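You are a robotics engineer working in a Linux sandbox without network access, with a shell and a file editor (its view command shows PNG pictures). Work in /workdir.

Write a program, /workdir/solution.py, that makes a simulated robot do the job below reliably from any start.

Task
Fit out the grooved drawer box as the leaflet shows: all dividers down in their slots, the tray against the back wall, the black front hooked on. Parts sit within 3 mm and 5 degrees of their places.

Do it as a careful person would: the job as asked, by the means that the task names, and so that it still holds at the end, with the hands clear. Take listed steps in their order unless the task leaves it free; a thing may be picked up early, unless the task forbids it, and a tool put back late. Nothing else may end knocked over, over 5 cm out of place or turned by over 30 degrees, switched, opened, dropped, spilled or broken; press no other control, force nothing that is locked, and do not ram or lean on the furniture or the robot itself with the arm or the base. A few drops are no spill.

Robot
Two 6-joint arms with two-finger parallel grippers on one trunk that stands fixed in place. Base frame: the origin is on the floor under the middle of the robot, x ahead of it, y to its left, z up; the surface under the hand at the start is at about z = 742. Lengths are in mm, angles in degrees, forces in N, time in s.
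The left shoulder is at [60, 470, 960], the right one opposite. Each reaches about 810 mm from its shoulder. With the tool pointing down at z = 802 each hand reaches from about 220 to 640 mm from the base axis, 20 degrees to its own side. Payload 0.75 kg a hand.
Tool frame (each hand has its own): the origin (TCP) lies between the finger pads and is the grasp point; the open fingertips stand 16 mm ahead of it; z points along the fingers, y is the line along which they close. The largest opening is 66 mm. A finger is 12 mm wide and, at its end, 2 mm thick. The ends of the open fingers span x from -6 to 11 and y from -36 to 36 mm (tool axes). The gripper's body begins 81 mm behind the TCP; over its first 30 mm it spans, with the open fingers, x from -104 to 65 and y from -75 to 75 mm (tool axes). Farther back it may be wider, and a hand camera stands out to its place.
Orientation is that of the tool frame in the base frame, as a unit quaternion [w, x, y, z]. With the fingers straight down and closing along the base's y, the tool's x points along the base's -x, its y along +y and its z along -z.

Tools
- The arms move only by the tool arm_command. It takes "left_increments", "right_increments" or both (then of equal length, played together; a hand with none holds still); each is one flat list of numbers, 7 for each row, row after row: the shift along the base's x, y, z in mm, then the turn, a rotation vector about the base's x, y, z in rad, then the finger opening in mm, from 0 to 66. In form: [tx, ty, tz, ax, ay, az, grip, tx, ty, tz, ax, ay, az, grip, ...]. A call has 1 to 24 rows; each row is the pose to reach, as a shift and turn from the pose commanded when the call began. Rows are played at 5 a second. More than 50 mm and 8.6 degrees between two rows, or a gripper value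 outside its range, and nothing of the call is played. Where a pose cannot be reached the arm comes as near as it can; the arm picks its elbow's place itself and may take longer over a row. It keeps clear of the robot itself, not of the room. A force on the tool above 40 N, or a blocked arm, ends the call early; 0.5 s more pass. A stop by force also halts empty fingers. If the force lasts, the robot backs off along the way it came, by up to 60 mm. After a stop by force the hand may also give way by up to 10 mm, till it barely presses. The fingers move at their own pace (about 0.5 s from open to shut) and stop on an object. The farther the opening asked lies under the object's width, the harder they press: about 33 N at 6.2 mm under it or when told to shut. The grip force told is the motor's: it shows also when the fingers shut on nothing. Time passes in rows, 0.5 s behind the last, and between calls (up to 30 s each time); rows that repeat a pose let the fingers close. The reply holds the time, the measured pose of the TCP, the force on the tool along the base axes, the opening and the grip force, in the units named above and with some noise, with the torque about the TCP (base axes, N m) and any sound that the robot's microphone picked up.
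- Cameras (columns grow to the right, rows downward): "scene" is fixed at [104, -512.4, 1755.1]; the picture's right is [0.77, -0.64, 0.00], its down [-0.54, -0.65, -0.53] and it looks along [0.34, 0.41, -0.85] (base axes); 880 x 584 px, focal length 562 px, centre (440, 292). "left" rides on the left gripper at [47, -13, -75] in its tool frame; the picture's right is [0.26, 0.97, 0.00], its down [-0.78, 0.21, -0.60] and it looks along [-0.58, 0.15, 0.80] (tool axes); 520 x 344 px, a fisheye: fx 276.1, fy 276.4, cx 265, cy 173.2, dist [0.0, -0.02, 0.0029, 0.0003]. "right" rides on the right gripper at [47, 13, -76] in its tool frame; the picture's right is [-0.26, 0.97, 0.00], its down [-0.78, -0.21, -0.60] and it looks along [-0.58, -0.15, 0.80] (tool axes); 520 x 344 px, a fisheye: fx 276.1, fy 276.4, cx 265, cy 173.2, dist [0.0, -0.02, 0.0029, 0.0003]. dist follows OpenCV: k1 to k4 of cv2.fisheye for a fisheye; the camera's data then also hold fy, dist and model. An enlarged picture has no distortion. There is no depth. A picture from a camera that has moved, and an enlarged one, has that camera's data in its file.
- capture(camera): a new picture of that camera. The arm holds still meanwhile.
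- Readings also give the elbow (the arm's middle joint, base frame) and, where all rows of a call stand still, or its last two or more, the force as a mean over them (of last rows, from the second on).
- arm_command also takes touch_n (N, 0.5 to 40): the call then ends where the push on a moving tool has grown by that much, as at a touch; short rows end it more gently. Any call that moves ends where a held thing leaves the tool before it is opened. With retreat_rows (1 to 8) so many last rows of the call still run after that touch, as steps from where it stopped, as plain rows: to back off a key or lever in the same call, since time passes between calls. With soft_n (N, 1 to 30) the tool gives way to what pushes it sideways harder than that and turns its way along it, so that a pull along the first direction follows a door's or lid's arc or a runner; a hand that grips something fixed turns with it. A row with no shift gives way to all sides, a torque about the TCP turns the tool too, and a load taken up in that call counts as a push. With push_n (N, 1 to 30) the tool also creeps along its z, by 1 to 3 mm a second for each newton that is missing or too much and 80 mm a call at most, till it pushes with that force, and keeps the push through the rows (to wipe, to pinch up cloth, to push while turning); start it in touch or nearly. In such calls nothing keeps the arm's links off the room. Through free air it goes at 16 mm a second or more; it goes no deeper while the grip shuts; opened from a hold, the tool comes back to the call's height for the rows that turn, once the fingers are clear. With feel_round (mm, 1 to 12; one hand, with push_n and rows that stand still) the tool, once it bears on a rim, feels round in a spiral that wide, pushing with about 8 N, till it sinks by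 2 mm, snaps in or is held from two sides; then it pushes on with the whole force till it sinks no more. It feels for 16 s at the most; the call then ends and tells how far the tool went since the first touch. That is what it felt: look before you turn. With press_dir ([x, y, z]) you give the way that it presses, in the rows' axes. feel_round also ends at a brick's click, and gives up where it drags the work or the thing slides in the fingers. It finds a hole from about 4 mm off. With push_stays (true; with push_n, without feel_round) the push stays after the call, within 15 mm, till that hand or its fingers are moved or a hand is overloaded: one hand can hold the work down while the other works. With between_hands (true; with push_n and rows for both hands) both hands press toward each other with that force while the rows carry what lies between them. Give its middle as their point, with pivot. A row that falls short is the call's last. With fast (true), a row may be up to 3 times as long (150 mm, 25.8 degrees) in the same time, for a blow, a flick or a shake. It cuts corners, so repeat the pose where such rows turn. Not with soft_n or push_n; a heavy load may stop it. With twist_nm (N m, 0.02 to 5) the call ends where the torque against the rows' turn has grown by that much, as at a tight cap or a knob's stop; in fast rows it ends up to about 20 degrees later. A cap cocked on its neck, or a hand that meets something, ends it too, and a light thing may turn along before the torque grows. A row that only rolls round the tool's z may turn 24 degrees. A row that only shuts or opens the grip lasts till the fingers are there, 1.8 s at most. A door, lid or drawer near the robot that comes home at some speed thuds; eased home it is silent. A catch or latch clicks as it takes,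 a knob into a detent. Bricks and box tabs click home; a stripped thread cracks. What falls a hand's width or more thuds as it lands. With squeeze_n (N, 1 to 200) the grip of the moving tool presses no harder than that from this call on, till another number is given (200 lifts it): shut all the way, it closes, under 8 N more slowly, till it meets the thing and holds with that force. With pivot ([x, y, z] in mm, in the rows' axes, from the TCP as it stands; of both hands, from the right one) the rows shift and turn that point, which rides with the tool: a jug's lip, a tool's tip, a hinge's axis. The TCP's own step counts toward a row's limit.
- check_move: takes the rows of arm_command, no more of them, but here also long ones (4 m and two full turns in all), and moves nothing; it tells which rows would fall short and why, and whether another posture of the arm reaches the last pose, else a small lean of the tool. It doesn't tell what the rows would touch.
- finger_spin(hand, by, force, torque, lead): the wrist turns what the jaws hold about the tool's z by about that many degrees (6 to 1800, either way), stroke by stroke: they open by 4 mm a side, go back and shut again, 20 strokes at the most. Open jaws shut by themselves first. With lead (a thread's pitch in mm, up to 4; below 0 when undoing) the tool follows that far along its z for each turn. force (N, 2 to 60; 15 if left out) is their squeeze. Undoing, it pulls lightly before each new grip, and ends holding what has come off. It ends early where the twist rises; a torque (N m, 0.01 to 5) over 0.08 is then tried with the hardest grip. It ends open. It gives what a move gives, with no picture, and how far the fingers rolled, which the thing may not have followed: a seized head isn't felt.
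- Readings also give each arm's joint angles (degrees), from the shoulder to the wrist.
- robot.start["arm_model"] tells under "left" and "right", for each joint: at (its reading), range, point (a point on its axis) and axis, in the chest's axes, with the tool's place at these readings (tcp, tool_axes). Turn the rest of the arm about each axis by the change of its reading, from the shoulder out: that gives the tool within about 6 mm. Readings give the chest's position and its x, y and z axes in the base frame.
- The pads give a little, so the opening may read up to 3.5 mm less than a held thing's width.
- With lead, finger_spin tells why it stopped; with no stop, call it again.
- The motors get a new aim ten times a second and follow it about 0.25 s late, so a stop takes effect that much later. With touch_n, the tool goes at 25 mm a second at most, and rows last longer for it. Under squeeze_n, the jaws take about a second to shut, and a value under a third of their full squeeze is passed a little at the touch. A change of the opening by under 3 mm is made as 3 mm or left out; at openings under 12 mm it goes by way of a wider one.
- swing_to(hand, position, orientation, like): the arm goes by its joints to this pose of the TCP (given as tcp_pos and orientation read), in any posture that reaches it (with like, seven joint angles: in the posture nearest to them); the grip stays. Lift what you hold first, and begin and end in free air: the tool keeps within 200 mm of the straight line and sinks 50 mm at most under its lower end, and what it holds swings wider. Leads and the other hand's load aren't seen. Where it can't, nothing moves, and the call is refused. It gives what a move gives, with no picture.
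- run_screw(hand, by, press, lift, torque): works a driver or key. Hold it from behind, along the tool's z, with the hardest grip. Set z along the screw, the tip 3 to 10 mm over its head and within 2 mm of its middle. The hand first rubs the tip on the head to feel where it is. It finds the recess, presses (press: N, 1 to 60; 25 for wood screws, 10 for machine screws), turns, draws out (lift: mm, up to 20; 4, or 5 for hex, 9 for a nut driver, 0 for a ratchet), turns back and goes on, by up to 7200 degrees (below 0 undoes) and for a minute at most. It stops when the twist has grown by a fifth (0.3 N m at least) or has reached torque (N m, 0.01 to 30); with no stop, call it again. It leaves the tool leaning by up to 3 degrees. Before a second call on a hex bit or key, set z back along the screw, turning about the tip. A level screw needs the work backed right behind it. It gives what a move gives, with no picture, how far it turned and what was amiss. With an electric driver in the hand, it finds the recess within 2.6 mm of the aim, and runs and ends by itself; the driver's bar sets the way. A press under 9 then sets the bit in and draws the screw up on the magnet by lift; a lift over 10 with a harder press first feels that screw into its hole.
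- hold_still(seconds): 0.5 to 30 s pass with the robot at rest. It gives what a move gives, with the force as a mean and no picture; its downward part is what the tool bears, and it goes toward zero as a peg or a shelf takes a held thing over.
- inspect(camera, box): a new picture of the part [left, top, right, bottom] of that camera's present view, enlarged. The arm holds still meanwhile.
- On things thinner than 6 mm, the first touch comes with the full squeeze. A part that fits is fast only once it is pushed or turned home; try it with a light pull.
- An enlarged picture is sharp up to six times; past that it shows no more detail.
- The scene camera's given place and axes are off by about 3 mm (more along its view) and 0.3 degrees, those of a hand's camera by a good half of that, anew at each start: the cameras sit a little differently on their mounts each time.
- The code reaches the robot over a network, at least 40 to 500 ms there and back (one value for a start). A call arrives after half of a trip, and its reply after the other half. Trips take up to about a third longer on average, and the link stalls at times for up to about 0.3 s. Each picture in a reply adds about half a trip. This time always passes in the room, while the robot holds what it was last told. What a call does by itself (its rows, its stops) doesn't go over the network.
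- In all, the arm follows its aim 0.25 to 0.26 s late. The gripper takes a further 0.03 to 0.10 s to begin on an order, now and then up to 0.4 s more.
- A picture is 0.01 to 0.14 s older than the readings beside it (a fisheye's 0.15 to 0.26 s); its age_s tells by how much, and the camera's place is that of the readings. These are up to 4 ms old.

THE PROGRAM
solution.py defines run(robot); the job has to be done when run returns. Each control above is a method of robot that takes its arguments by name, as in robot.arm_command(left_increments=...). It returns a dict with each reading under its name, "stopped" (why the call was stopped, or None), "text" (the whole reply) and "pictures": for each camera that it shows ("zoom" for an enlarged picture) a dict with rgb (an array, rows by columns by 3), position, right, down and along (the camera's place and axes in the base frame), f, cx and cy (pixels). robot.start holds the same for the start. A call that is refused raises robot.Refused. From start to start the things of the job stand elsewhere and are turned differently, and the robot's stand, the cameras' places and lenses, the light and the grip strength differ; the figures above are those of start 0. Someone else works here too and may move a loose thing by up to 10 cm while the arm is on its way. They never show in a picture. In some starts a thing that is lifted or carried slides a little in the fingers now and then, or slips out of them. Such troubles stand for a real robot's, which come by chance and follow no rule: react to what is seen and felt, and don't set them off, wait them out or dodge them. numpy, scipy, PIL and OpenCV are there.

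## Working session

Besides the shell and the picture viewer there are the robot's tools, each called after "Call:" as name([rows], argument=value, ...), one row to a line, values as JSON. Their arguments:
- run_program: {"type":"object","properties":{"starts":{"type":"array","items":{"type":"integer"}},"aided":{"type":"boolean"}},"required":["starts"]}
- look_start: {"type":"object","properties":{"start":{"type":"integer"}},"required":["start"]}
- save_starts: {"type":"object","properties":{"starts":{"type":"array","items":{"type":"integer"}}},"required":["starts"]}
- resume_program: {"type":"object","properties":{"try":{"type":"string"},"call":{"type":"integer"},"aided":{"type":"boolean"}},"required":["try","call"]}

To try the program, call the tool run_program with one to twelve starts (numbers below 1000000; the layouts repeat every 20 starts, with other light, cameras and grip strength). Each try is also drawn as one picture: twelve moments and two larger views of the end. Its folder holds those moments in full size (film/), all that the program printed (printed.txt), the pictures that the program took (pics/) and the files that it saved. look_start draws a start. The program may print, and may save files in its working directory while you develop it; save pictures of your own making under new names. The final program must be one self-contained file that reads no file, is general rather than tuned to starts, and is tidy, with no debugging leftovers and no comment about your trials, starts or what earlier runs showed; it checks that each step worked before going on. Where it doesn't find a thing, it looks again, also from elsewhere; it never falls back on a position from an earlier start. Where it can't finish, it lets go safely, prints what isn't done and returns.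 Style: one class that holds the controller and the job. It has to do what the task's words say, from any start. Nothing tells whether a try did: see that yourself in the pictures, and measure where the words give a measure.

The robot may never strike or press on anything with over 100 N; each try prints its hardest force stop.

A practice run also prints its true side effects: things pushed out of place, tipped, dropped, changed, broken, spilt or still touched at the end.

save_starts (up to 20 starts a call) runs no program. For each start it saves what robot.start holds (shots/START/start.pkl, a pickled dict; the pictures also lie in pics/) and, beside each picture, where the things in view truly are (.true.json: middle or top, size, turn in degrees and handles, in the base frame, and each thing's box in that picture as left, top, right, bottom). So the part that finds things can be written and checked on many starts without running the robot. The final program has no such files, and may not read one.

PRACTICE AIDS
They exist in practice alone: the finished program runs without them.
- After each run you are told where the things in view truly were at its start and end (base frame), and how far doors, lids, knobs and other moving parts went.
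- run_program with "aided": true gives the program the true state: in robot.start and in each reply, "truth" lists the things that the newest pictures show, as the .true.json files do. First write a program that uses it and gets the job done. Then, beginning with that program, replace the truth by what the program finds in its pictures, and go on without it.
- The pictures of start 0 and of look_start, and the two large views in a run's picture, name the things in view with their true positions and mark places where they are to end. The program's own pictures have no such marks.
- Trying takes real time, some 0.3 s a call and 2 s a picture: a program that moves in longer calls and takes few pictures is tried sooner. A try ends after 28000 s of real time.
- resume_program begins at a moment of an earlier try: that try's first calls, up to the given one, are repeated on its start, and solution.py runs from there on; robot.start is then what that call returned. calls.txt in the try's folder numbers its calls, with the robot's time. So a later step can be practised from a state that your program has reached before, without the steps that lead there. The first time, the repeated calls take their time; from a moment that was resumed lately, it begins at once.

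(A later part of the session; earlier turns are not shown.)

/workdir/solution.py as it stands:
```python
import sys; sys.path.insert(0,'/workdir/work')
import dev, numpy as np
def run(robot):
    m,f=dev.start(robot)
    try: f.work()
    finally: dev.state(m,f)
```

```bash
cd /workdir/work; cat src/1_geometry.py; sed -n 70,200p src/4_state.py
```

```text
"""Fits out the grooved drawer box: dividers, tray, tray dividers and the hook-on front.

The parts are found by fitting their edges in enlarged pictures. One Kalman filter holds the
places of all things, the errors of the cameras and the errors of the arms' readings.
Lengths are in mm, angles in rad, poses are 4 x 4 matrices.
"""
from contextlib import suppress
from itertools import pairwise, product
from types import SimpleNamespace as Record

import cv2
import numpy as np
from scipy.linalg import block_diag
from scipy.sparse import coo_matrix
from scipy.sparse.csgraph import dijkstra
from scipy.spatial.transform import Rotation

DEG = np.pi / 180


# ---------------------------------------------------------------- poses and solids

def shift(x=0.0, y=0.0, z=0.0):
    M = np.eye(4)
    M[:3, 3] = x, y, z
    return M


def turn(axis, angle):
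    """Turn about the axis 0, 1 or 2; an array of angles gives an array of poses."""
    M = np.tile(np.eye(4), np.shape(angle) + (1, 1))
    a, b = (axis + 1) % 3, (axis + 2) % 3
    M[..., a, a] = M[..., b, b] = np.cos(angle)
    M[..., b, a] = np.sin(angle)
    M[..., a, b] = -np.sin(angle)
    return M


def pose(rotation, position):
    M = shift(*position)
    M[:3, :3] = rotation
    return M


def inverse(M):
    return pose(M[:3, :3].T, -M[:3, :3].T @ M[:3, 3])


def carry(M, points):
    return points @ np.swapaxes(M[..., :3, :3], -1, -2) + M[..., None, :3, 3]


def motion(twist, about=(0.0, 0.0, 0.0)):
    """The move that shifts a point by twist[:3] and turns about it by twist[3:]."""
    R = Rotation.from_rotvec(twist[3:]).as_matrix()
    return pose(R, about - R @ about + twist[:3])


def difference(A, B):
    """Shift and rotation vector that take pose B to pose A."""
    return np.r_[A[:3, 3] - B[:3, 3], Rotation.from_matrix(A[:3, :3] @ B[:3, :3].T).as_rotvec()]


def between(A, B, share):
    return motion(difference(B, A) * share, A[:3, 3]) @ A


def adjoint(M):
    A = np.zeros((6, 6))
    A[:3, :3] = A[3:, 3:] = M[:3, :3]
    A[:3, 3:] = np.cross(M[:3, 3], M[:3, :3].T).T
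    return A


def spread(x, y, z, about_x, about_y, about_z):
    """Covariance of a pose, from deviations in mm and degrees."""
    return np.diag(np.square([x, y, z, about_x * DEG, about_y * DEG, about_z * DEG]))


def unit(v):
    return v / (np.linalg.norm(v, axis=-1, keepdims=True) + 1e-12)


def cuboids(rows):
    return np.array(rows, float).reshape(-1, 3, 2)


def corners(solids):
    return np.array([c for solid in solids for c in product(*solid)])


def ring(x_range, y_range, z=0.0):
    """Points all round a level rectangle."""
    xs, ys = (np.linspace(*span, int(np.ptp(span) / 14) + 2) for span in (x_range, y_range))
    points = np.array(list(product(xs, ys, [z])))
    return points[np.isin(points[:, 0], x_range) | np.isin(points[:, 1], y_range)]


def blocks(solids, M, grow=0.0):
    """Cuboids at a pose, each as the 3 x 5 array [rotation into it | offset | half size]."""
    out = np.zeros((len(solids), 3, 5))
    out[:, :, :4] = inverse(M)[:3]
    out[:, :, 3] -= solids.mean(2)
    out[:, :, 4] = np.diff(solids)[..., 0] / 2 + grow
    return out


def within(points, solid):
    flat = points @ solid[:, :, :3].reshape(-1, 3).T
    return flat.reshape(points.shape[:-1] + (len(solid), 3)) + solid[:, :, 3]


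def gap(points, solid):
    """Distance from each point to the nearest block, negative inside."""
    d = np.abs(within(points, solid)) - solid[:, :, 4]
    return (np.linalg.norm(np.maximum(d, 0), axis=-1) + np.minimum(d.max(-1), 0)).min(-1)


def hidden(eye, points, solid):
    p = within(points, solid)
    way = within(eye, solid) - p + 1e-9
    a, b = (-solid[:, :, 4] - p) / way, (solid[:, :, 4] - p) / way
    enter, leave = np.minimum(a, b).max(-1), np.maximum(a, b).min(-1)
    return ((leave > enter) & (leave > 0) & (enter < 1)).any(-1)


def skin(solids, pitch):
    """Points all over the surfaces of some cuboids."""
    found = []
    for solid in solids:
        ticks = [np.linspace(*span, int(np.ptp(span) / pitch) + 2) for span in solid]
        points = np.array(list(product(*ticks)))
        found.append(points[(points[..., None] == solid).any((1, 2))])
    return np.concatenate(found)


def relief(solid):
    """The height of the blocks over the table, in cells of 2 mm."""
    heights = np.full((800, 500), TABLE, np.float32)
    tops = [(corners([np.c_[-block[:, 4], block[:, 4]]]) - block[:, 3]) @ block[:, :3] for block in solid]
    for points in sorted(tops, key=lambda points: points[:, 2].max()):
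        hull = cv2.convexHull(np.int32(np.stack(cells_of(points)[::-1], -1)))
        cv2.fillConvexPoly(heights, hull, max(TABLE, float(points[:, 2].max())))
    return heights


def cells_of(points):
    x, y = np.moveaxis(np.rint(points[..., :2] / 2).astype(int), -1, 0)
    return np.clip(y + 400, 0, 799), np.clip(x, 0, 499)


def shape(solids, cuts=(), colour=None, creases=(1,), shortest=5.0, bevel=0.4, bulk=(), tip=None, **more):
    """A body of cuboids less cuts, with sample points along its edges.

    creases tells which edges count, by the quarters of space that are filled around them, and
    bevel how blunt they are; bulk takes up room but has no straight edges; tip is one of the two
    points that go in first, if these are not the lower corners.
    """
    solids, cuts = cuboids(solids), cuboids(cuts)
    ticks = [np.unique(np.concatenate([solids, cuts])[:, a]) for a in range(3)]
    cells = np.stack(np.meshgrid(*[(t[1:] + t[:-1]) / 2 for t in ticks], indexing="ij"), -1)
    inside = [((cells[..., None, :] > s[:, :, 0]) & (cells[..., None, :] < s[:, :, 1]))
              .all(-1).any(-1) for s in (solids, cuts)]
    filled = np.pad(inside[0] & ~inside[1], 1).astype(int)
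    samples = [np.zeros((0, 8))]
    for a, b, c in (0, 1, 2), (1, 0, 2), (2, 0, 1):
        f = filled.transpose(a, b, c)
        crease = np.isin(f[:, 1:, 1:] + f[:, :-1, 1:] + f[:, 1:, :-1] + f[:, :-1, :-1], creases)
        for j, k in zip(*np.nonzero(crease.any(0))):
            for low, high in ticks[a][np.nonzero(np.diff(crease[:, j, k]))[0]].reshape(-1, 2):
                if high - low < shortest:
                    continue
                count = max(1, round((high - low - 4) / 8))
                pitch = (high - low - 4) / count
                rows = np.zeros((count, 8))
                rows[:, a] = low + 2 + (np.arange(count) + 0.5) * pitch
                rows[:, b], rows[:, c], rows[:, 3 + a] = ticks[b][j], ticks[c][k], pitch / 2
                rows[:, 6:] = 1 / np.sqrt(count), bevel
                samples.append(rows)
    tips = np.multiply(tip or (solids[:, 0].max(), 0, 0), [[-1, 1, 1], [1, 1, 1]])
    return Record(solids=np.concatenate([solids, cuboids(bulk)]), edges=np.concatenate(samples),
                  colour=colour, height=solids[:, 2].max(), tips=tips, **more)


def carry_edges(M, edges):
    """Edge samples are rows of point, half the stretch of edge it stands for, weight and bevel."""
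    return np.c_[carry(M, edges[:, :3]), edges[:, 3:6] @ M[:3, :3].T, edges[:, 6:]]


        """The pose of a frame, and the twist that each unknown gives it."""
        if name is None:
            return np.eye(4), np.zeros((6, len(self.cov)))
        frame = self.frames[name]
        M, J = self.locate(frame.parent)
        if frame.local.ndim == 2:
            M = M @ frame.local
            J[:, frame.at] = adjoint(M)
            return M, J
        hand = name.split()[0]
        chain = [M @ link for link in links(hand, self.arms[hand].q + frame.local)]
        J[:, frame.at] = np.transpose([adjoint(link)[:, 3 + axis]
                                       for link, axis in zip(chain, (2, 1, 1, 2, 1, 2))])
        return chain[-1] @ shift(z=WRIST), J

    def where(self, name):
        return self.locate(name)[0]

    def correct(self, change):
        for frame in self.frames.values():
            step = change[frame.at]
            frame.local = frame.local @ motion(step) if frame.local.ndim == 2 else frame.local + step

    def transform(self, name, rows):
        """Replaces a frame's unknowns by these combinations of all unknowns."""
        A = np.eye(len(self.cov))
        A[self.frames[name].at] = rows
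        self.cov = A @ self.cov @ A.T

    def attach(self, name, parent, turned=np.eye(4)):
        """From now on the thing goes with another parent; its axes may be turned as well."""
        (M, J), (P, K) = self.locate(name), self.locate(parent)
        M = M @ turned
        self.transform(name, adjoint(inverse(M)) @ (J - K))
        self.frames[name].parent, self.frames[name].local = parent, inverse(P) @ M

    def flip(self, name, way=1):
        """Takes a thing to stand in another of its flips."""
        frame = self.frames[name]
        self.attach(name, frame.parent, flips(frame.shape)[way])
        votes = frame.votes[np.arange(4) ^ (way if frame.shape.sided else way & 2)]
        frame.votes = votes - votes[0]

    def rivals(self, name):
        """The other flips in which a thing would look different and might be; only a fall upends it."""
        frame = self.frames[name]
        upended = frame.fallen and frame.shape is not SMALL
        ways = zip((1, 2, 3), (frame.shape.sided, upended, frame.shape.sided and upended))
        return [] if self.holds_parts(name) else [way for way, possible in ways if possible]

    def reconsider(self, name):
        """Flips a thing if its pictures speak for that; tells whether they do."""
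        way = max([0, *self.rivals(name)], key=lambda way: self.frames[name].votes[way])
        if way:
            self.flip(name, way)
        return bool(way)

    def about_grip(self, name, doubt):
        """The doubt of a held thing is given at the fingertips, that of any other at its own foot."""
        frame = self.frames[name]
        if frame.parent not in HANDS:
            return doubt
        A = adjoint(inverse(frame.local) @ FINGERTIP)
        return A @ doubt @ A.T

    def loosen(self, name, doubt):
        at = self.frames[name].at
        self.cov[at, at] += self.about_grip(name, doubt)

    def things(self, without=()):
        return [name for name, frame in self.frames.items() if frame.shape and name not in without]

    def held(self, hand):
        return next((name for name in self.things() if self.frames[name].parent == hand), None)

    def members(self, name):
        """A holder is seen by the parts that stand in it."""
        if name in HOLDERS:
            return [part for part in self.things() if self.frames[part].parent == name]
        return [name]

    def supports(self, name):
        """What a thing stands in, from the table up, and the thing itself."""
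        parent = self.frames[name].parent
        return [name] if parent in (None, *HANDS) else [*self.supports(parent), name]

    def assembly(self, base="box"):
        """A standing thing with all that is in it or on it."""
        return [name for name in self.things() if self.supports(name)[0] == base]

    def outline(self, names):
        return np.concatenate([carry(self.where(part), corners(self.frames[part].shape.solids))
                               for name in names for part in self.members(name)])

    def solids(self, names, grow=0.0):
        return np.concatenate([np.zeros((0, 3, 5))] + [
            blocks(self.frames[name].shape.solids, self.where(name), grow) for name in names])

    def arm_solids(self, hand, tool=None, grow=0.0, lens=True):
        tool = self.where(hand) if tool is None else tool
        chain = links(hand, joints(hand, tool))
        fingers = finger_solids(self.arms[hand].opening)
        return np.concatenate([blocks(UPPER_ARM, chain[1], grow), blocks(LOWER_ARM, chain[2], grow),
                               blocks(GRIPPER, tool, grow), blocks(LENS[:int(lens)], tool, grow),
                               blocks(fingers, tool, grow / 2)])

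    def surroundings(self, without):
        return np.concatenate([self.fixtures, self.solids(self.things(without))])

    def obstacles(self, hand):
        return np.concatenate([self.surroundings([self.held(hand)]),
                               self.arm_solids(other_hand(hand), grow=15)])

    def clearance(self, hand, tools, solid, opening=None):
        """For each tool pose, the least gap from the arm and its load to these blocks."""
        points = hand_points(self.arms[hand].opening if opening is None else opening)
        load = self.held(hand)
        if load:
            frame = self.frames[load]
            points = np.concatenate([points, carry(frame.local, frame.shape.edges[::3, :3])])
        q = joints(hand, tools)
        forearm = (shift(*SHOULDER[hand]) @ turn(2, q[:, 0]) @ turn(1, q[:, 1]) @ shift(*ELBOW)
                   @ turn(1, q[:, 2]))
        points = np.concatenate([carry(tools, points), carry(forearm, corners(LOWER_ARM))], 1)
        return np.array([gap(row, solid).min() for row in points])
```

```bash
cd /workdir/work; grep -n -i -E "start[ s_]|trial|run [0-9]|debug|todo|truth|open\(|pickle|print\(|#" main.py | grep -v -E "^[0-9]+: *# -{10}" | cut -c1-170
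```

```text
200:# Mean and deviation of log brightness, log red/green and log green/blue, against the table's.
257:KNOB = 29, 14, 30.0  # how far it stands out, how deep it is taken and how wide it is in the fingers
264:# In the leaflet's order: shape, holder, place in the holder, what it goes into, its seat there.
292:# How far each joint hangs off its command, and how far friction lets it trail to either side.
799:BEAR = 11.0  # how far under a face the soft arm is aimed to bear on it
800:MAT_ROOM = 130.0  # how far the box may come toward the robot with its middle still on the mat
1086:        start = self.where(hand)
1182:            self.arm_solids(hand, grow=4, lens=not camera.startswith(hand)) for hand in HANDS])
1506:            trial = angles + rng.normal(0, step * DEG, (count, 2)) * free * (rng.random((count, 2)) < 0.7)
1507:            at = carry(np.float32(poses @ turn(1, trial[:, 0]) @ turn(0, trial[:, 1])), points)
1509:            angles, height = np.where((z < height)[:, None], trial, angles), np.minimum(z, height)
1660:                    tips = np.array([option.start @ FINGERTIP for option in options])[:, :3, 3]
1788:        start = np.ravel_multi_index((12, 16, 0), size)
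1969:        start = self.where(name) @ grip
1975:        self.follow({hand: self.aim(hand, np.array([shift(*step) @ start for step in steps]))}, learn=False)
2232:                print(f"The {name} slipped out of the fingers.")
2282:            print(f"Stopped: {trouble}.")
2290:        print("Not fitted: " + ", ".join(missing) if missing else "All parts are fitted.")
```

```bash
cd /workdir/work; python3 dev.py; cp -r src src_042; cp main.py ../solution.py; cd /tmp && python3 -c "
import importlib.util
s=importlib.util.spec_from_file_location('s','/workdir/solution.py'); m=importlib.util.module_from_spec(s); s.loader.exec_module(m); print(m.run, [k for k,v in vars(m).items() if isinstance(v,type) and v.__module__=='s'])"; grep -n "^import\|^from\|workdir" /workdir/solution.py; md5sum /workdir/solution.py
```

```text
<function run at 0x7f1f1fce9800> ['DrawerFitter']
7:from contextlib import suppress
8:from itertools import pairwise, product
9:from types import SimpleNamespace as Record
11:import cv2
12:import numpy as np
13:from scipy.linalg import block_diag
14:from scipy.sparse import coo_matrix
15:from scipy.sparse.csgraph import dijkstra
16:from scipy.spatial.transform import Rotation
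eccbb769acc3e9cf935a064f9329edec  /workdir/solution.py
```

Call:
run_program(starts=[241,242,243,244,245,246,247,248,249,250,251,252])

```text
start 241: the program ran to its end; ended at 1629 s after 866 calls; force stops 0; side effects: none; picture: runs/043_start241/film.png
truly, at the start (base frame, mm): grooved drawer box middle [489.0, 36.0, 784.0], turned 65.0 degrees; long divider middle [482.0, 291.0, 769.0], turned -11.0 degrees; cross divider middle [498.0, 374.0, 769.0], turned -11.0 degrees; short divider middle [513.0, 457.0, 769.0], turned -11.0 degrees; long divider middle [490.0, 333.0, 769.0], turned -11.0 degrees; cross divider middle [505.0, 415.0, 769.0], turned -11.0 degrees; short divider middle [521.0, 498.0, 769.0], turned -11.0 degrees; top tray middle [581.0, -396.0, 755.0], turned -80.0 degrees; tray divider middle [393.0, -329.0, 761.0], turned -13.0 degrees; tray divider middle [383.0, -372.0, 761.0], turned -13.0 degrees; hook-on drawer front middle [444.0, -248.0, 805.0], turned -88.0 degrees; front holder middle [444.0, -249.0, 754.0], turned -88.0 degrees; divider holder middle [501.0, 395.0, 751.0], turned -101.0 degrees; small holder middle [388.0, -350.0, 747.0], turned -103.0 degrees
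truly, at the end (base frame, mm): grooved drawer box middle [421.0, -61.0, 784.0], turned 6.0 degrees; long divider middle [424.0, -98.0, 771.0], turned -174.0 degrees; cross divider middle [516.0, -52.0, 771.0], turned -84.0 degrees; short divider middle [392.0, -105.0, 771.0], turned -84.0 degrees; long divider middle [417.0, -24.0, 771.0], turned -174.0 degrees; cross divider middle [452.0, -58.0, 771.0], turned -84.0 degrees; short divider middle [321.0, -30.0, 771.0], turned 96.0 degrees; top tray middle [525.0, -50.0, 807.0], turned 6.0 degrees; tray divider middle [522.0, -15.0, 809.0], turned -174.0 degrees; tray divider middle [529.0, -85.0, 809.0], turned 6.0 degrees; hook-on drawer front middle [239.0, -80.0, 801.0], turned 6.0 degrees; white mailer front wall middle [352.0, -905.0, 741.0], turned to 0.0 degrees (shut 90.0, open 0.0); white mailer left front ear middle [353.0, -770.0, 741.0], turned to -0.0 degrees (shut 90.0, open 0.0); divider holder middle [501.0, 395.0, 751.0], turned -100.0 degrees; white mailer right front ear middle [353.0, -1040.0, 741.0], turned to -0.0 degrees (shut 90.0, open 0.0)
truly, parts that move: white mailer left inner wall turns from 90 (shut) to 0 (open) degrees: 0 at the start, 0 to 0 on the way, 0 at the end; white mailer left wall top turns from 90 (shut) to 0 (open) degrees: 0 at the start, 0 to 0 on the way, 0 at the end; white mailer left outer wall turns from 90 (shut) to 0 (open) degrees: 0 at the start, 0 to 0 on the way, 0 at the end; white mailer front wall turns from 90 (shut) to 0 (open) degrees: 0 at the start, 0 to 0 on the way, 0 at the end; white mailer left front ear turns from 90 (shut) to 0 (open) degrees: -0 at the start, -0 to -0 on the way, -0 at the end; white mailer right front ear turns from 90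 (shut) to 0 (open) degrees: -0 at the start, -0 to -0 on the way, -0 at the end; white mailer left back ear turns from 90 (shut) to 0 (open) degrees: 0 at the start, 0 to 0 on the way, 0 at the end
All parts are fitted.

start 242: the program ran to its end; ended at 1822 s after 950 calls; force stops 0; side effects: none; picture: runs/043_start242/film.png
truly, at the start (base frame, mm): grooved drawer box middle [559.0, -80.0, 784.0], turned -76.0 degrees; long divider middle [527.0, 211.0, 769.0], turned -15.0 degrees; cross divider middle [549.0, 292.0, 769.0], turned -15.0 degrees; short divider middle [571.0, 373.0, 769.0], turned -15.0 degrees; long divider middle [538.0, 252.0, 769.0], turned -15.0 degrees; cross divider middle [560.0, 333.0, 769.0], turned -15.0 degrees; short divider middle [582.0, 414.0, 769.0], turned -15.0 degrees; top tray middle [640.0, -490.0, 755.0], turned -112.0 degrees; tray divider middle [429.0, -440.0, 761.0], turned 22.0 degrees; tray divider middle [445.0, -481.0, 761.0], turned 22.0 degrees; hook-on drawer front middle [479.0, -335.0, 805.0], turned -84.0 degrees; divider holder middle [554.0, 313.0, 751.0], turned -105.0 degrees
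truly, at the end (base frame, mm): grooved drawer box middle [447.0, -150.0, 784.0], turned 9.0 degrees; long divider middle [452.0, -186.0, 771.0], turned 9.0 degrees; cross divider middle [541.0, -135.0, 771.0], turned -81.0 degrees; short divider middle [421.0, -194.0, 771.0], turned -81.0 degrees; long divider middle [441.0, -114.0, 771.0], turned 9.0 degrees; cross divider middle [479.0, -145.0, 771.0], turned -81.0 degrees; short divider middle [346.0, -125.0, 771.0], turned 99.0 degrees; top tray middle [550.0, -133.0, 807.0], turned -171.0 degrees; tray divider middle [544.0, -98.0, 809.0], turned 9.0 degrees; tray divider middle [555.0, -168.0, 809.0], turned 9.0 degrees; hook-on drawer front middle [266.0, -177.0, 801.0], turned 9.0 degrees
truly, parts that move: white mailer left inner wall turns from 90 (shut) to 0 (open) degrees: 0 at the start, 0 to 0 on the way, 0 at the end; white mailer left wall top turns from 90 (shut) to 0 (open) degrees: 0 at the start, 0 to 0 on the way, 0 at the end
All parts are fitted.

start 243: the program ran to its end; ended at 1694 s after 915 calls; force stops 0; side effects: none; picture: runs/043_start243/film.png
truly, at the start (base frame, mm): grooved drawer box middle [491.0, -2.0, 784.0], turned -173.0 degrees; long divider middle [493.0, 236.0, 769.0], turned 9.0 degrees; cross divider middle [481.0, 319.0, 769.0], turned 9.0 degrees; short divider middle [468.0, 402.0, 769.0], turned 9.0 degrees; long divider middle [487.0, 278.0, 769.0], turned 9.0 degrees; cross divider middle [474.0, 361.0, 769.0], turned 9.0 degrees; short divider middle [462.0, 444.0, 769.0], turned 9.0 degrees; top tray middle [558.0, -384.0, 755.0], turned -93.0 degrees; tray divider middle [353.0, -406.0, 761.0], turned -6.0 degrees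; tray divider middle [349.0, -450.0, 761.0], turned -6.0 degrees; hook-on drawer front middle [457.0, -274.0, 805.0], turned -90.0 degrees; front holder middle [457.0, -275.0, 754.0], turned -90.0 degrees; small holder middle [351.0, -428.0, 747.0], turned -96.0 degrees; divider holder middle [478.0, 340.0, 751.0], turned -81.0 degrees
truly, at the end (base frame, mm): grooved drawer box middle [397.0, -47.0, 784.0], turned 168.0 degrees; long divider middle [405.0, -10.0, 771.0], turned -12.0 degrees; cross divider middle [304.0, -26.0, 771.0], turned -102.0 degrees; short divider middle [437.0, -14.0, 771.0], turned 78.0 degrees; long divider middle [390.0, -83.0, 771.0], turned -12.0 degrees; cross divider middle [367.0, -40.0, 771.0], turned -102.0 degrees; short divider middle [484.0, -107.0, 771.0], turned -103.0 degrees; top tray middle [295.0, -23.0, 807.0], turned -12.0 degrees; tray divider middle [288.0, -56.0, 809.0], turned -12.0 degrees; tray divider middle [304.0, 12.0, 809.0], turned -12.0 degrees; hook-on drawer front middle [576.0, -85.0, 801.0], turned 168.0 degrees; small holder middle [351.0, -432.0, 747.0], turned -96.0 degrees; spare hinge pack middle [470.0, -635.0, 750.0], turned -10.0 degrees; white mailer left inner wall middle [450.0, -746.0, 741.0], turned to 0.0 degrees (shut 90.0, open 0.0); white mailer left front ear middle [353.0, -820.0, 741.0], turned to -0.0 degrees (shut 90.0, open 0.0); white mailer left wall top middle [450.0, -780.0, 741.0], turned to 0.0 degrees (shut 90.0, open 0.0)
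truly, parts that move: white mailer left inner wall turns from 90 (shut) to 0 (open) degrees: 0 at the start, 0 to 0 on the way, 0 at the end; white mailer left front ear turns from 90 (shut) to 0 (open) degrees: -0 at the start, -0 to -0 on the way, -0 at the end; white mailer left wall top turns from 90 (shut) to 0 (open) degrees: 0 at the start, 0 to 0 on the way, 0 at the end
All parts are fitted.

start 244: the program ran to its end; ended at 1669 s after 773 calls; force stops 0; side effects: none; picture: runs/043_start244/film.png
truly, at the start (base frame, mm): grooved drawer box middle [506.0, 45.0, 784.0], turned 170.0 degrees; long divider middle [477.0, 249.0, 769.0], turned -9.0 degrees; cross divider middle [490.0, 331.0, 769.0], turned -9.0 degrees; short divider middle [504.0, 414.0, 769.0], turned -9.0 degrees; long divider middle [483.0, 290.0, 769.0], turned -9.0 degrees; cross divider middle [497.0, 373.0, 769.0], turned -9.0 degrees; short divider middle [511.0, 456.0, 769.0], turned -9.0 degrees; top tray middle [554.0, -450.0, 755.0], turned -84.0 degrees; tray divider middle [348.0, -388.0, 761.0], turned 1.0 degrees; tray divider middle [348.0, -432.0, 761.0], turned 1.0 degrees; hook-on drawer front middle [485.0, -306.0, 805.0], turned -89.0 degrees; divider holder middle [494.0, 352.0, 751.0], turned -99.0 degrees; front holder middle [485.0, -307.0, 754.0], turned -89.0 degrees; small holder middle [348.0, -410.0, 747.0], turned -89.0 degrees
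truly, at the end (base frame, mm): grooved drawer box middle [416.0, -49.0, 784.0], turned 162.0 degrees; long divider middle [427.0, -14.0, 771.0], turned -18.0 degrees; cross divider middle [325.0, -19.0, 771.0], turned -108.0 degrees; short divider middle [459.0, -21.0, 771.0], turned 72.0 degrees; long divider middle [404.0, -83.0, 771.0], turned -18.0 degrees; cross divider middle [385.0, -39.0, 771.0], turned -108.0 degrees; short divider middle [495.0, -117.0, 771.0], turned -108.0 degrees; top tray middle [316.0, -17.0, 807.0], turned -18.0 degrees; tray divider middle [327.0, 17.0, 809.0], turned -19.0 degrees; tray divider middle [304.0, -50.0, 809.0], turned -18.0 degrees; hook-on drawer front middle [589.0, -106.0, 801.0], turned 162.0 degrees; white mailer left front ear middle [353.0, -820.0, 741.0], turned to -0.0 degrees (shut 90.0, open 0.0); white mailer front wall middle [352.0, -955.0, 741.0], turned to 0.0 degrees (shut 90.0, open 0.0); divider holder middle [494.0, 352.0, 751.0], turned -99.0 degrees
truly, parts that move: white mailer left inner wall turns from 90 (shut) to 0 (open) degrees: 0 at the start, 0 to 0 on the way, 0 at the end; white mailer left front ear turns from 90 (shut) to 0 (open) degrees: -0 at the start, -0 to -0 on the way, -0 at the end; white mailer front wall turns from 90 (shut) to 0 (open) degrees: 0 at the start, 0 to 0 on the way, 0 at the end; white mailer left outer wall turns from 90 (shut) to 0 (open) degrees: 0 at the start, 0 to 0 on the way, 0 at the end; white mailer left wall top turns from 90 (shut) to 0 (open) degrees: 0 at the start, 0 to 0 on the way, 0 at the end; white mailer right front ear turns from 90 (shut) to 0 (open) degrees: -0 at the start, -0 to -0 on the way, -0 at the end; white mailer left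 back ear turns from 90 (shut) to 0 (open) degrees: 0 at the start, 0 to 0 on the way, 0 at the end
The long divider 2 slipped out of the fingers.
All parts are fitted.

start 245: the program ran to its end; ended at 1696 s after 877 calls; force stops 1, the hardest at 40 N; side effects: none; picture: runs/043_start245/film.png
truly, at the start (base frame, mm): grooved drawer box middle [437.0, -45.0, 784.0], turned -177.0 degrees; long divider middle [514.0, 208.0, 769.0], turned 2.0 degrees; cross divider middle [511.0, 292.0, 769.0], turned 2.0 degrees; short divider middle [508.0, 376.0, 769.0], turned 2.0 degrees; long divider middle [513.0, 250.0, 769.0], turned 2.0 degrees; cross divider middle [509.0, 334.0, 769.0], turned 2.0 degrees; short divider middle [506.0, 418.0, 769.0], turned 2.0 degrees; top tray middle [529.0, -500.0, 755.0], turned -76.0 degrees; tray divider middle [336.0, -422.0, 761.0], turned -31.0 degrees; tray divider middle [314.0, -460.0, 761.0], turned -31.0 degrees; hook-on drawer front middle [548.0, -338.0, 805.0], turned -96.0 degrees; divider holder middle [510.0, 313.0, 751.0], turned -88.0 degrees
truly, at the end (base frame, mm): grooved drawer box middle [359.0, -72.0, 784.0], turned 101.0 degrees; long divider middle [395.0, -65.0, 771.0], turned -79.0 degrees; cross divider middle [340.0, 23.0, 771.0], turned -169.0 degrees; short divider middle [405.0, -96.0, 771.0], turned 11.0 degrees; long divider middle [322.0, -79.0, 771.0], turned -79.0 degrees; cross divider middle [352.0, -40.0, 771.0], turned -169.0 degrees; short divider middle [337.0, -174.0, 771.0], turned -169.0 degrees; top tray middle [340.0, 32.0, 807.0], turned -79.0 degrees; tray divider middle [306.0, 26.0, 809.0], turned 102.0 degrees; tray divider middle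 [375.0, 39.0, 809.0], turned -79.0 degrees; hook-on drawer front middle [395.0, -251.0, 801.0], turned 101.0 degrees; white mailer left front ear middle [303.0, -870.0, 741.0], turned to -0.0 degrees (shut 90.0, open 0.0); spare hinge pack middle [420.0, -685.0, 750.0], turned -10.0 degrees; white mailer left inner wall middle [400.0, -796.0, 741.0], turned to 0.0 degrees (shut 90.0, open 0.0); small holder middle [326.0, -439.0, 747.0], turned -121.0 degrees
truly, parts that move: white mailer left inner wall turns from 90 (shut) to 0 (open) degrees: 0 at the start, 0 to 0 on the way, 0 at the end; white mailer left wall top turns from 90 (shut) to 0 (open) degrees: 0 at the start, 0 to 0 on the way, 0 at the end; white mailer left front ear turns from 90 (shut) to 0 (open) degrees: -0 at the start, -0 to -0 on the way, -0 at the end; white mailer left outer wall turns from 90 (shut) to 0 (open) degrees: 0 at the start, 0 to 0 on the way, 0 at the end
All parts are fitted.

start 246: the program ran to its end; ended at 1514 s after 805 calls; force stops 0; side effects: none; picture: runs/043_start246/film.png
truly, at the start (base frame, mm): grooved drawer box middle [495.0, -35.0, 784.0], turned -90.0 degrees; long divider middle [542.0, 225.0, 769.0], turned -2.0 degrees; cross divider middle [544.0, 309.0, 769.0], turned -2.0 degrees; short divider middle [546.0, 393.0, 769.0], turned -2.0 degrees; long divider middle [543.0, 267.0, 769.0], turned -2.0 degrees; cross divider middle [545.0, 351.0, 769.0], turned -2.0 degrees; short divider middle [547.0, 435.0, 769.0], turned -2.0 degrees; top tray middle [567.0, -452.0, 755.0], turned -84.0 degrees; tray divider middle [349.0, -395.0, 761.0], turned 18.0 degrees; tray divider middle [363.0, -437.0, 761.0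], turned 18.0 degrees; hook-on drawer front middle [498.0, -303.0, 805.0], turned -92.0 degrees
truly, at the end (base frame, mm): grooved drawer box middle [401.0, -126.0, 784.0], turned 1.0 degrees; long divider middle [401.0, -163.0, 771.0], turned 1.0 degrees; cross divider middle [496.0, -125.0, 771.0], turned 91.0 degrees; short divider middle [370.0, -166.0, 771.0], turned -90.0 degrees; long divider middle [400.0, -89.0, 771.0], turned 1.0 degrees; cross divider middle [433.0, -125.0, 771.0], turned 91.0 degrees; short divider middle [304.0, -86.0, 771.0], turned 90.0 degrees; top tray middle [505.0, -123.0, 807.0], turned 1.0 degrees; tray divider middle [505.0, -87.0, 809.0], turned 1.0 degrees; tray divider middle [506.0, -157.0, 809.0], turned 1.0 degrees; hook-on drawer front middle [218.0, -127.0, 801.0], turned 1.0 degrees; small holder middle [356.0, -416.0, 747.0], turned -72.0 degrees; spare hinge pack middle [470.0, -635.0, 750.0], turned -10.0 degrees; white mailer left inner wall middle [450.0, -746.0, 741.0], turned to 0.0 degrees (shut 90.0, open 0.0); white mailer left front ear middle [353.0, -820.0, 741.0], turned to -0.0 degrees (shut 90.0, open 0.0); white mailer left wall top middle [450.0, -780.0, 741.0], turned to 0.0 degrees (shut 90.0, open 0.0)
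truly, parts that move: white mailer left inner wall turns from 90 (shut) to 0 (open) degrees: 0 at the start, 0 to 0 on the way, 0 at the end; white mailer left wall top turns from 90 (shut) to 0 (open) degrees: 0 at the start, 0 to 0 on the way, 0 at the end; white mailer left front ear turns from 90 (shut) to 0 (open) degrees: -0 at the start, -0 to -0 on the way, -0 at the end
All parts are fitted.

start 247: the program ran to its end; ended at 1629 s after 905 calls; force stops 0; side effects: none; picture: runs/043_start247/film.png
truly, at the start (base frame, mm): grooved drawer box middle [446.0, -140.0, 784.0], turned -177.0 degrees; long divider middle [468.0, 214.0, 769.0], turned 1.0 degrees; cross divider middle [466.0, 298.0, 769.0], turned 1.0 degrees; short divider middle [464.0, 382.0, 769.0], turned 1.0 degrees; long divider middle [467.0, 256.0, 769.0], turned 1.0 degrees; cross divider middle [465.0, 340.0, 769.0], turned 1.0 degrees; short divider middle [464.0, 424.0, 769.0], turned 1.0 degrees; top tray middle [567.0, -466.0, 755.0], turned -98.0 degrees; tray divider middle [337.0, -468.0, 761.0], turned -18.0 degrees; tray divider middle [324.0, -510.0, 761.0], turned -18.0 degrees; hook-on drawer front middle [492.0, -344.0, 805.0], turned -91.0 degrees; front holder middle [492.0, -345.0, 754.0], turned -91.0 degrees; divider holder middle [466.0, 319.0, 751.0], turned -89.0 degrees; small holder middle [331.0, -489.0, 747.0], turned -108.0 degrees; drawer leaflet middle [766.0, -156.0, 873.0], turned -84.0 degrees
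truly, at the end (base frame, mm): grooved drawer box middle [391.0, -130.0, 784.0], turned 171.0 degrees; long divider middle [397.0, -93.0, 771.0], turned -9.0 degrees; cross divider middle [296.0, -116.0, 771.0], turned -99.0 degrees; short divider middle [429.0, -95.0, 771.0], turned 81.0 degrees; long divider middle [385.0, -167.0, 771.0], turned -9.0 degrees; cross divider middle [359.0, -126.0, 771.0], turned -99.0 degrees; short divider middle [479.0, -185.0, 771.0], turned -99.0 degrees; top tray middle [287.0, -115.0, 807.0], turned -8.0 degrees; tray divider middle [282.0, -149.0, 809.0], turned -8.0 degrees; tray divider middle [293.0, -80.0, 809.0], turned -8.0 degrees; hook-on drawer front middle [572.0, -157.0, 801.0], turned 171.0 degrees; spare hinge pack middle [420.0, -685.0, 750.0], turned -10.0 degrees; white mailer left inner wall middle [400.0, -796.0, 741.0], turned to 0.0 degrees (shut 90.0, open 0.0); small holder middle [331.0, -489.0, 747.0], turned -107.0 degrees; white mailer left wall top middle [400.0, -830.0, 741.0], turned to 0.0 degrees (shut 90.0, open 0.0); white mailer left outer wall middle [400.0, -865.0, 741.0], turned to 0.0 degrees (shut 90.0, open 0.0)
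truly, parts that move: white mailer left inner wall turns from 90 (shut) to 0 (open) degrees: 0 at the start, 0 to 0 on the way, 0 at the end; white mailer left wall top turns from 90 (shut) to 0 (open) degrees: 0 at the start, 0 to 0 on the way, 0 at the end; white mailer left outer wall turns from 90 (shut) to 0 (open) degrees: 0 at the start, 0 to 0 on the way, 0 at the end
All parts are fitted.

start 248: the program ran to its end; ended at 1742 s after 932 calls; force stops 0; side effects: none; picture: runs/043_start248/film.png
truly, at the start (base frame, mm): grooved drawer box middle [496.0, -34.0, 784.0], turned 63.0 degrees; long divider middle [460.0, 256.0, 769.0], turned -11.0 degrees; cross divider middle [476.0, 339.0, 769.0], turned -11.0 degrees; short divider middle [493.0, 421.0, 769.0], turned -11.0 degrees; long divider middle [468.0, 297.0, 769.0], turned -11.0 degrees; cross divider middle [484.0, 380.0, 769.0], turned -11.0 degrees; short divider middle [501.0, 462.0, 769.0], turned -11.0 degrees; top tray middle [647.0, -432.0, 755.0], turned -98.0 degrees; tray divider middle [380.0, -354.0, 761.0], turned 24.0 degrees; tray divider middle [397.0, -394.0, 761.0], turned 24.0 degrees; hook-on drawer front middle [593.0, -294.0, 805.0], turned -90.0 degrees; small holder middle [389.0, -374.0, 747.0], turned -66.0 degrees; front holder middle [593.0, -295.0, 754.0], turned -90.0 degrees; divider holder middle [480.0, 359.0, 751.0], turned -101.0 degrees
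truly, at the end (base frame, mm): grooved drawer box middle [389.0, -35.0, 784.0], turned 116.0 degrees; long divider middle [422.0, -19.0, 771.0], turned -64.0 degrees; cross divider middle [345.0, 50.0, 771.0], turned -154.0 degrees; short divider middle [439.0, -46.0, 771.0], turned 26.0 degrees; long divider middle [355.0, -52.0, 771.0], turned -64.0 degrees; cross divider middle [374.0, -7.0, 771.0], turned -154.0 degrees; short divider middle [395.0, -141.0, 771.0], turned -154.0 degrees; top tray middle [343.0, 59.0, 807.0], turned -64.0 degrees; tray divider middle [375.0, 75.0, 809.0], turned -63.0 degrees; tray divider middle [312.0, 44.0, 809.0], turned -64.0 degrees; hook-on drawer front middle [471.0, -199.0, 801.0], turned 116.0 degrees; divider holder middle [480.0, 358.0, 751.0], turned -101.0 degrees; white mailer left front ear middle [353.0, -820.0, 741.0], turned to -0.0 degrees (shut 90.0, open 0.0)
truly, parts that move: white mailer left inner wall turns from 90 (shut) to 0 (open) degrees: 0 at the start, 0 to 0 on the way, 0 at the end; white mailer left front ear turns from 90 (shut) to 0 (open) degrees: -0 at the start, -0 to -0 on the way, -0 at the end; white mailer left wall top turns from 90 (shut) to 0 (open) degrees: 0 at the start, 0 to 0 on the way, 0 at the end; white mailer left outer wall turns from 90 (shut) to 0 (open) degrees: 0 at the start, 0 to 0 on the way, 0 at the end; white mailer front wall turns from 90 (shut) to 0 (open) degrees: 0 at the start, 0 to 0 on the way, 0 at the end; white mailer left back ear turns from 90 (shut) to 0 (open) degrees: 0 at the start, 0 to 0 on the way, 0 at the end
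All parts are fitted.

start 249: the program ran to its end; ended at 1445 s after 773 calls; force stops 0; side effects: none; picture: runs/043_start249/film.png
truly, at the start (base frame, mm): grooved drawer box middle [445.0, -35.0, 784.0], turned -90.0 degrees; long divider middle [508.0, 235.0, 769.0], turned -6.0 degrees; cross divider middle [518.0, 319.0, 769.0], turned -6.0 degrees; short divider middle [527.0, 402.0, 769.0], turned -6.0 degrees; long divider middle [513.0, 277.0, 769.0], turned -6.0 degrees; cross divider middle [523.0, 361.0, 769.0], turned -6.0 degrees; short divider middle [532.0, 444.0, 769.0], turned -6.0 degrees; top tray middle [538.0, -448.0, 755.0], turned -113.0 degrees; tray divider middle [323.0, -362.0, 761.0], turned 3.0 degrees; tray divider middle [325.0, -406.0, 761.0], turned 3.0 degrees; hook-on drawer front middle [432.0, -273.0, 805.0], turned -92.0 degrees; front holder middle [432.0, -274.0, 754.0], turned -92.0 degrees; small holder middle [324.0, -384.0, 747.0], turned -87.0 degrees; drawer leaflet middle [709.0, -90.0, 873.0], turned -90.0 degrees; divider holder middle [520.0, 340.0, 751.0], turned -96.0 degrees
truly, at the end (base frame, mm): grooved drawer box middle [398.0, -56.0, 784.0], turned 172.0 degrees; long divider middle [404.0, -19.0, 771.0], turned 172.0 degrees; cross divider middle [304.0, -42.0, 771.0], turned -98.0 degrees; short divider middle [435.0, -21.0, 771.0], turned 81.0 degrees; long divider middle [393.0, -92.0, 771.0], turned 172.0 degrees; cross divider middle [367.0, -51.0, 771.0], turned -98.0 degrees; short divider middle [488.0, -110.0, 771.0], turned -99.0 degrees; top tray middle [295.0, -41.0, 807.0], turned -8.0 degrees; tray divider middle [289.0, -76.0, 809.0], turned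 -9.0 degrees; tray divider middle [300.0, -7.0, 809.0], turned -8.0 degrees; hook-on drawer front middle [579.0, -82.0, 801.0], turned 172.0 degrees; white mailer left front ear middle [303.0, -820.0, 741.0], turned to -0.0 degrees (shut 90.0, open 0.0); white mailer left inner wall middle [400.0, -746.0, 741.0], turned to 0.0 degrees (shut 90.0, open 0.0); white mailer left wall top middle [400.0, -780.0, 741.0], turned to 0.0 degrees (shut 90.0, open 0.0); spare hinge pack middle [420.0, -635.0, 750.0], turned -10.0 degrees; divider holder middle [520.0, 340.0, 751.0], turned -96.0 degrees
truly, parts that move: white mailer left inner wall turns from 90 (shut) to 0 (open) degrees: 0 at the start, 0 to 0 on the way, 0 at the end; white mailer left wall top turns from 90 (shut) to 0 (open) degrees: 0 at the start, 0 to 0 on the way, 0 at the end; white mailer left front ear turns from 90 (shut) to 0 (open) degrees: -0 at the start, -0 to -0 on the way, -0 at the end; white mailer left outer wall turns from 90 (shut) to 0 (open) degrees: 0 at the start, 0 to 0 on the way, 0 at the end; white mailer left back ear turns from 90 (shut) to 0 (open) degrees: 0 at the start, 0 to 0 on the way, 0 at the end
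All parts are fitted.

start 250: the program ran to its end; ended at 1683 s after 852 calls; force stops 0; side effects: none; picture: runs/043_start250/film.png
truly, at the start (base frame, mm): grooved drawer box middle [446.0, 59.0, 784.0], turned 5.0 degrees; long divider middle [420.0, 253.0, 769.0], turned 5.0 degrees; cross divider middle [414.0, 337.0, 769.0], turned 5.0 degrees; short divider middle [407.0, 421.0, 769.0], turned 5.0 degrees; long divider middle [417.0, 295.0, 769.0], turned 5.0 degrees; cross divider middle [410.0, 379.0, 769.0], turned 5.0 degrees; short divider middle [404.0, 463.0, 769.0], turned 5.0 degrees; top tray middle [557.0, -409.0, 755.0], turned -87.0 degrees; tray divider middle [378.0, -387.0, 761.0], turned -20.0 degrees; tray divider middle [363.0, -429.0, 761.0], turned -20.0 degrees; hook-on drawer front middle [408.0, -283.0, 805.0], turned -93.0 degrees; divider holder middle [412.0, 358.0, 751.0], turned -85.0 degrees; front holder middle [408.0, -284.0, 754.0], turned -93.0 degrees; small holder middle [370.0, -408.0, 747.0], turned -110.0 degrees
truly, at the end (base frame, mm): grooved drawer box middle [399.0, -50.0, 784.0], turned 162.0 degrees; long divider middle [411.0, -15.0, 771.0], turned 162.0 degrees; cross divider middle [308.0, -20.0, 771.0], turned 72.0 degrees; short divider middle [442.0, -21.0, 771.0], turned 72.0 degrees; long divider middle [388.0, -85.0, 771.0], turned 162.0 degrees; cross divider middle [369.0, -40.0, 771.0], turned 72.0 degrees; short divider middle [478.0, -118.0, 771.0], turned -108.0 degrees; top tray middle [301.0, -16.0, 807.0], turned -18.0 degrees; tray divider middle [290.0, -50.0, 809.0], turned -19.0 degrees; tray divider middle [312.0, 17.0, 809.0], turned -18.0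 degrees; hook-on drawer front middle [573.0, -108.0, 801.0], turned 162.0 degrees; divider holder middle [412.0, 357.0, 751.0], turned -85.0 degrees; white mailer left front ear middle [303.0, -820.0, 741.0], turned to -0.0 degrees (shut 90.0, open 0.0); white mailer left inner wall middle [400.0, -746.0, 741.0], turned to 0.0 degrees (shut 90.0, open 0.0); white mailer left wall top middle [400.0, -780.0, 741.0], turned to 0.0 degrees (shut 90.0, open 0.0); spare hinge pack middle [420.0, -635.0, 750.0], turned -10.0 degrees
truly, parts that move: white mailer left inner wall turns from 90 (shut) to 0 (open) degrees: 0 at the start, 0 to 0 on the way, 0 at the end; white mailer left wall top turns from 90 (shut) to 0 (open) degrees: 0 at the start, 0 to 0 on the way, 0 at the end; white mailer left front ear turns from 90 (shut) to 0 (open) degrees: -0 at the start, -0 to -0 on the way, -0 at the end; white mailer left outer wall turns from 90 (shut) to 0 (open) degrees: 0 at the start, 0 to 0 on the way, 0 at the end; white mailer front wall turns from 90 (shut) to 0 (open) degrees: 0 at the start, 0 to 0 on the way, 0 at the end; white mailer left back ear turns from 90 (shut) to 0 (open) degrees: 0 at the start, 0 to 0 on the way, 0 at the end
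All parts are fitted.

start 251: the program ran to its end; ended at 1825 s after 873 calls; force stops 0; side effects: none; picture: runs/043_start251/film.png
truly, at the start (base frame, mm): grooved drawer box middle [476.0, -121.0, 784.0], turned -86.0 degrees; long divider middle [447.0, 155.0, 769.0], turned 14.0 degrees; cross divider middle [427.0, 236.0, 769.0], turned 14.0 degrees; short divider middle [407.0, 318.0, 769.0], turned 14.0 degrees; long divider middle [437.0, 195.0, 769.0], turned 14.0 degrees; cross divider middle [417.0, 277.0, 769.0], turned 14.0 degrees; short divider middle [397.0, 358.0, 769.0], turned 14.0 degrees; top tray middle [540.0, -530.0, 755.0], turned -108.0 degrees; tray divider middle [299.0, -539.0, 761.0], turned 36.0 degrees; tray divider middle [325.0, -574.0, 761.0], turned 36.0 degrees; hook-on drawer front middle [442.0, -386.0, 805.0], turned -88.0 degrees; front holder middle [442.0, -387.0, 754.0], turned -88.0 degrees; divider holder middle [422.0, 257.0, 751.0], turned -76.0 degrees; small holder middle [312.0, -556.0, 747.0], turned -54.0 degrees; drawer leaflet middle [747.0, -107.0, 873.0], turned -89.0 degrees
truly, at the end (base frame, mm): grooved drawer box middle [410.0, -85.0, 784.0], turned 160.0 degrees; long divider middle [423.0, -50.0, 771.0], turned -20.0 degrees; cross divider middle [320.0, -52.0, 771.0], turned -110.0 degrees; short divider middle [454.0, -58.0, 771.0], turned 70.0 degrees; long divider middle [397.0, -120.0, 771.0], turned -20.0 degrees; cross divider middle [380.0, -74.0, 771.0], turned -110.0 degrees; short divider middle [486.0, -157.0, 771.0], turned -110.0 degrees; top tray middle [313.0, -48.0, 807.0], turned -20.0 degrees; tray divider middle [325.0, -15.0, 809.0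], turned 160.0 degrees; tray divider middle [301.0, -80.0, 809.0], turned 160.0 degrees; hook-on drawer front middle [582.0, -149.0, 801.0], turned 160.0 degrees; small holder middle [314.0, -559.0, 747.0], turned -54.0 degrees; spare hinge pack middle [420.0, -735.0, 750.0], turned -10.0 degrees; divider holder middle [422.0, 255.0, 751.0], turned -76.0 degrees
truly, parts that move: white mailer left inner wall turns from 90 (shut) to 0 (open) degrees: 0 at the start, 0 to 0 on the way, 0 at the end; white mailer left front ear turns from 90 (shut) to 0 (open) degrees: -0 at the start, -0 to -0 on the way, -0 at the end; white mailer left wall top turns from 90 (shut) to 0 (open) degrees: 0 at the start, 0 to 0 on the way, 0 at the end; white mailer left outer wall turns from 90 (shut) to 0 (open) degrees: 0 at the start, 0 to 0 on the way, 0 at the end
All parts are fitted.

start 252: the program ran to its end; ended at 1495 s after 761 calls; force stops 0; side effects: none; picture: runs/043_start252/film.png
truly, at the start (base frame, mm): grooved drawer box middle [550.0, 35.0, 784.0], turned 60.0 degrees; long divider middle [572.0, 319.0, 769.0], turned 5.0 degrees; cross divider middle [565.0, 403.0, 769.0], turned 5.0 degrees; short divider middle [558.0, 486.0, 769.0], turned 5.0 degrees; long divider middle [568.0, 361.0, 769.0], turned 5.0 degrees; cross divider middle [562.0, 445.0, 769.0], turned 5.0 degrees; short divider middle [555.0, 528.0, 769.0], turned 5.0 degrees; top tray middle [593.0, -394.0, 755.0], turned -91.0 degrees; tray divider middle [405.0, -358.0, 761.0], turned 3.0 degrees; tray divider middle [408.0, -402.0, 761.0], turned 3.0 degrees; hook-on drawer front middle [489.0, -236.0, 805.0], turned -88.0 degrees; divider holder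 middle [563.0, 424.0, 751.0], turned -85.0 degrees; front holder middle [489.0, -237.0, 754.0], turned -88.0 degrees
truly, at the end (base frame, mm): grooved drawer box middle [433.0, -59.0, 785.0], turned 1.0 degrees; long divider middle [433.0, -96.0, 772.0], turned -179.0 degrees; cross divider middle [529.0, -58.0, 774.0], turned -90.0 degrees; short divider middle [401.0, -100.0, 771.0], turned -89.0 degrees; long divider middle [433.0, -22.0, 772.0], turned -179.0 degrees; cross divider middle [465.0, -59.0, 773.0], turned -90.0 degrees; short divider middle [337.0, -20.0, 769.0], turned 91.0 degrees; top tray middle [537.0, -57.0, 811.0], turned 1.0 degrees; tray divider middle [538.0, -91.0, 813.0], turned -179.0 degrees; tray divider middle [537.0, -21.0, 813.0], turned -180.0 degrees; hook-on drawer front middle [250.0, -60.0, 797.0], turned 1.0 degrees; small holder middle [406.0, -380.0, 747.0], turned -87.0 degrees; white mailer left front ear middle [403.0, -770.0, 741.0], turned to -0.0 degrees (shut 90.0, open 0.0); spare hinge pack middle [520.0, -585.0, 750.0], turned -10.0 degrees; white mailer left inner wall middle [500.0, -696.0, 741.0], turned to 0.0 degrees (shut 90.0, open 0.0); white mailer left wall top middle [500.0, -730.0, 741.0], turned to 0.0 degrees (shut 90.0, open 0.0)
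truly, parts that move: white mailer left inner wall turns from 90 (shut) to 0 (open) degrees: 0 at the start, 0 to 0 on the way, 0 at the end; white mailer left front ear turns from 90 (shut) to 0 (open) degrees: -0 at the start, -0 to -0 on the way, -0 at the end; white mailer left wall top turns from 90 (shut) to 0 (open) degrees: 0 at the start, 0 to 0 on the way, 0 at the end
All parts are fitted.
```

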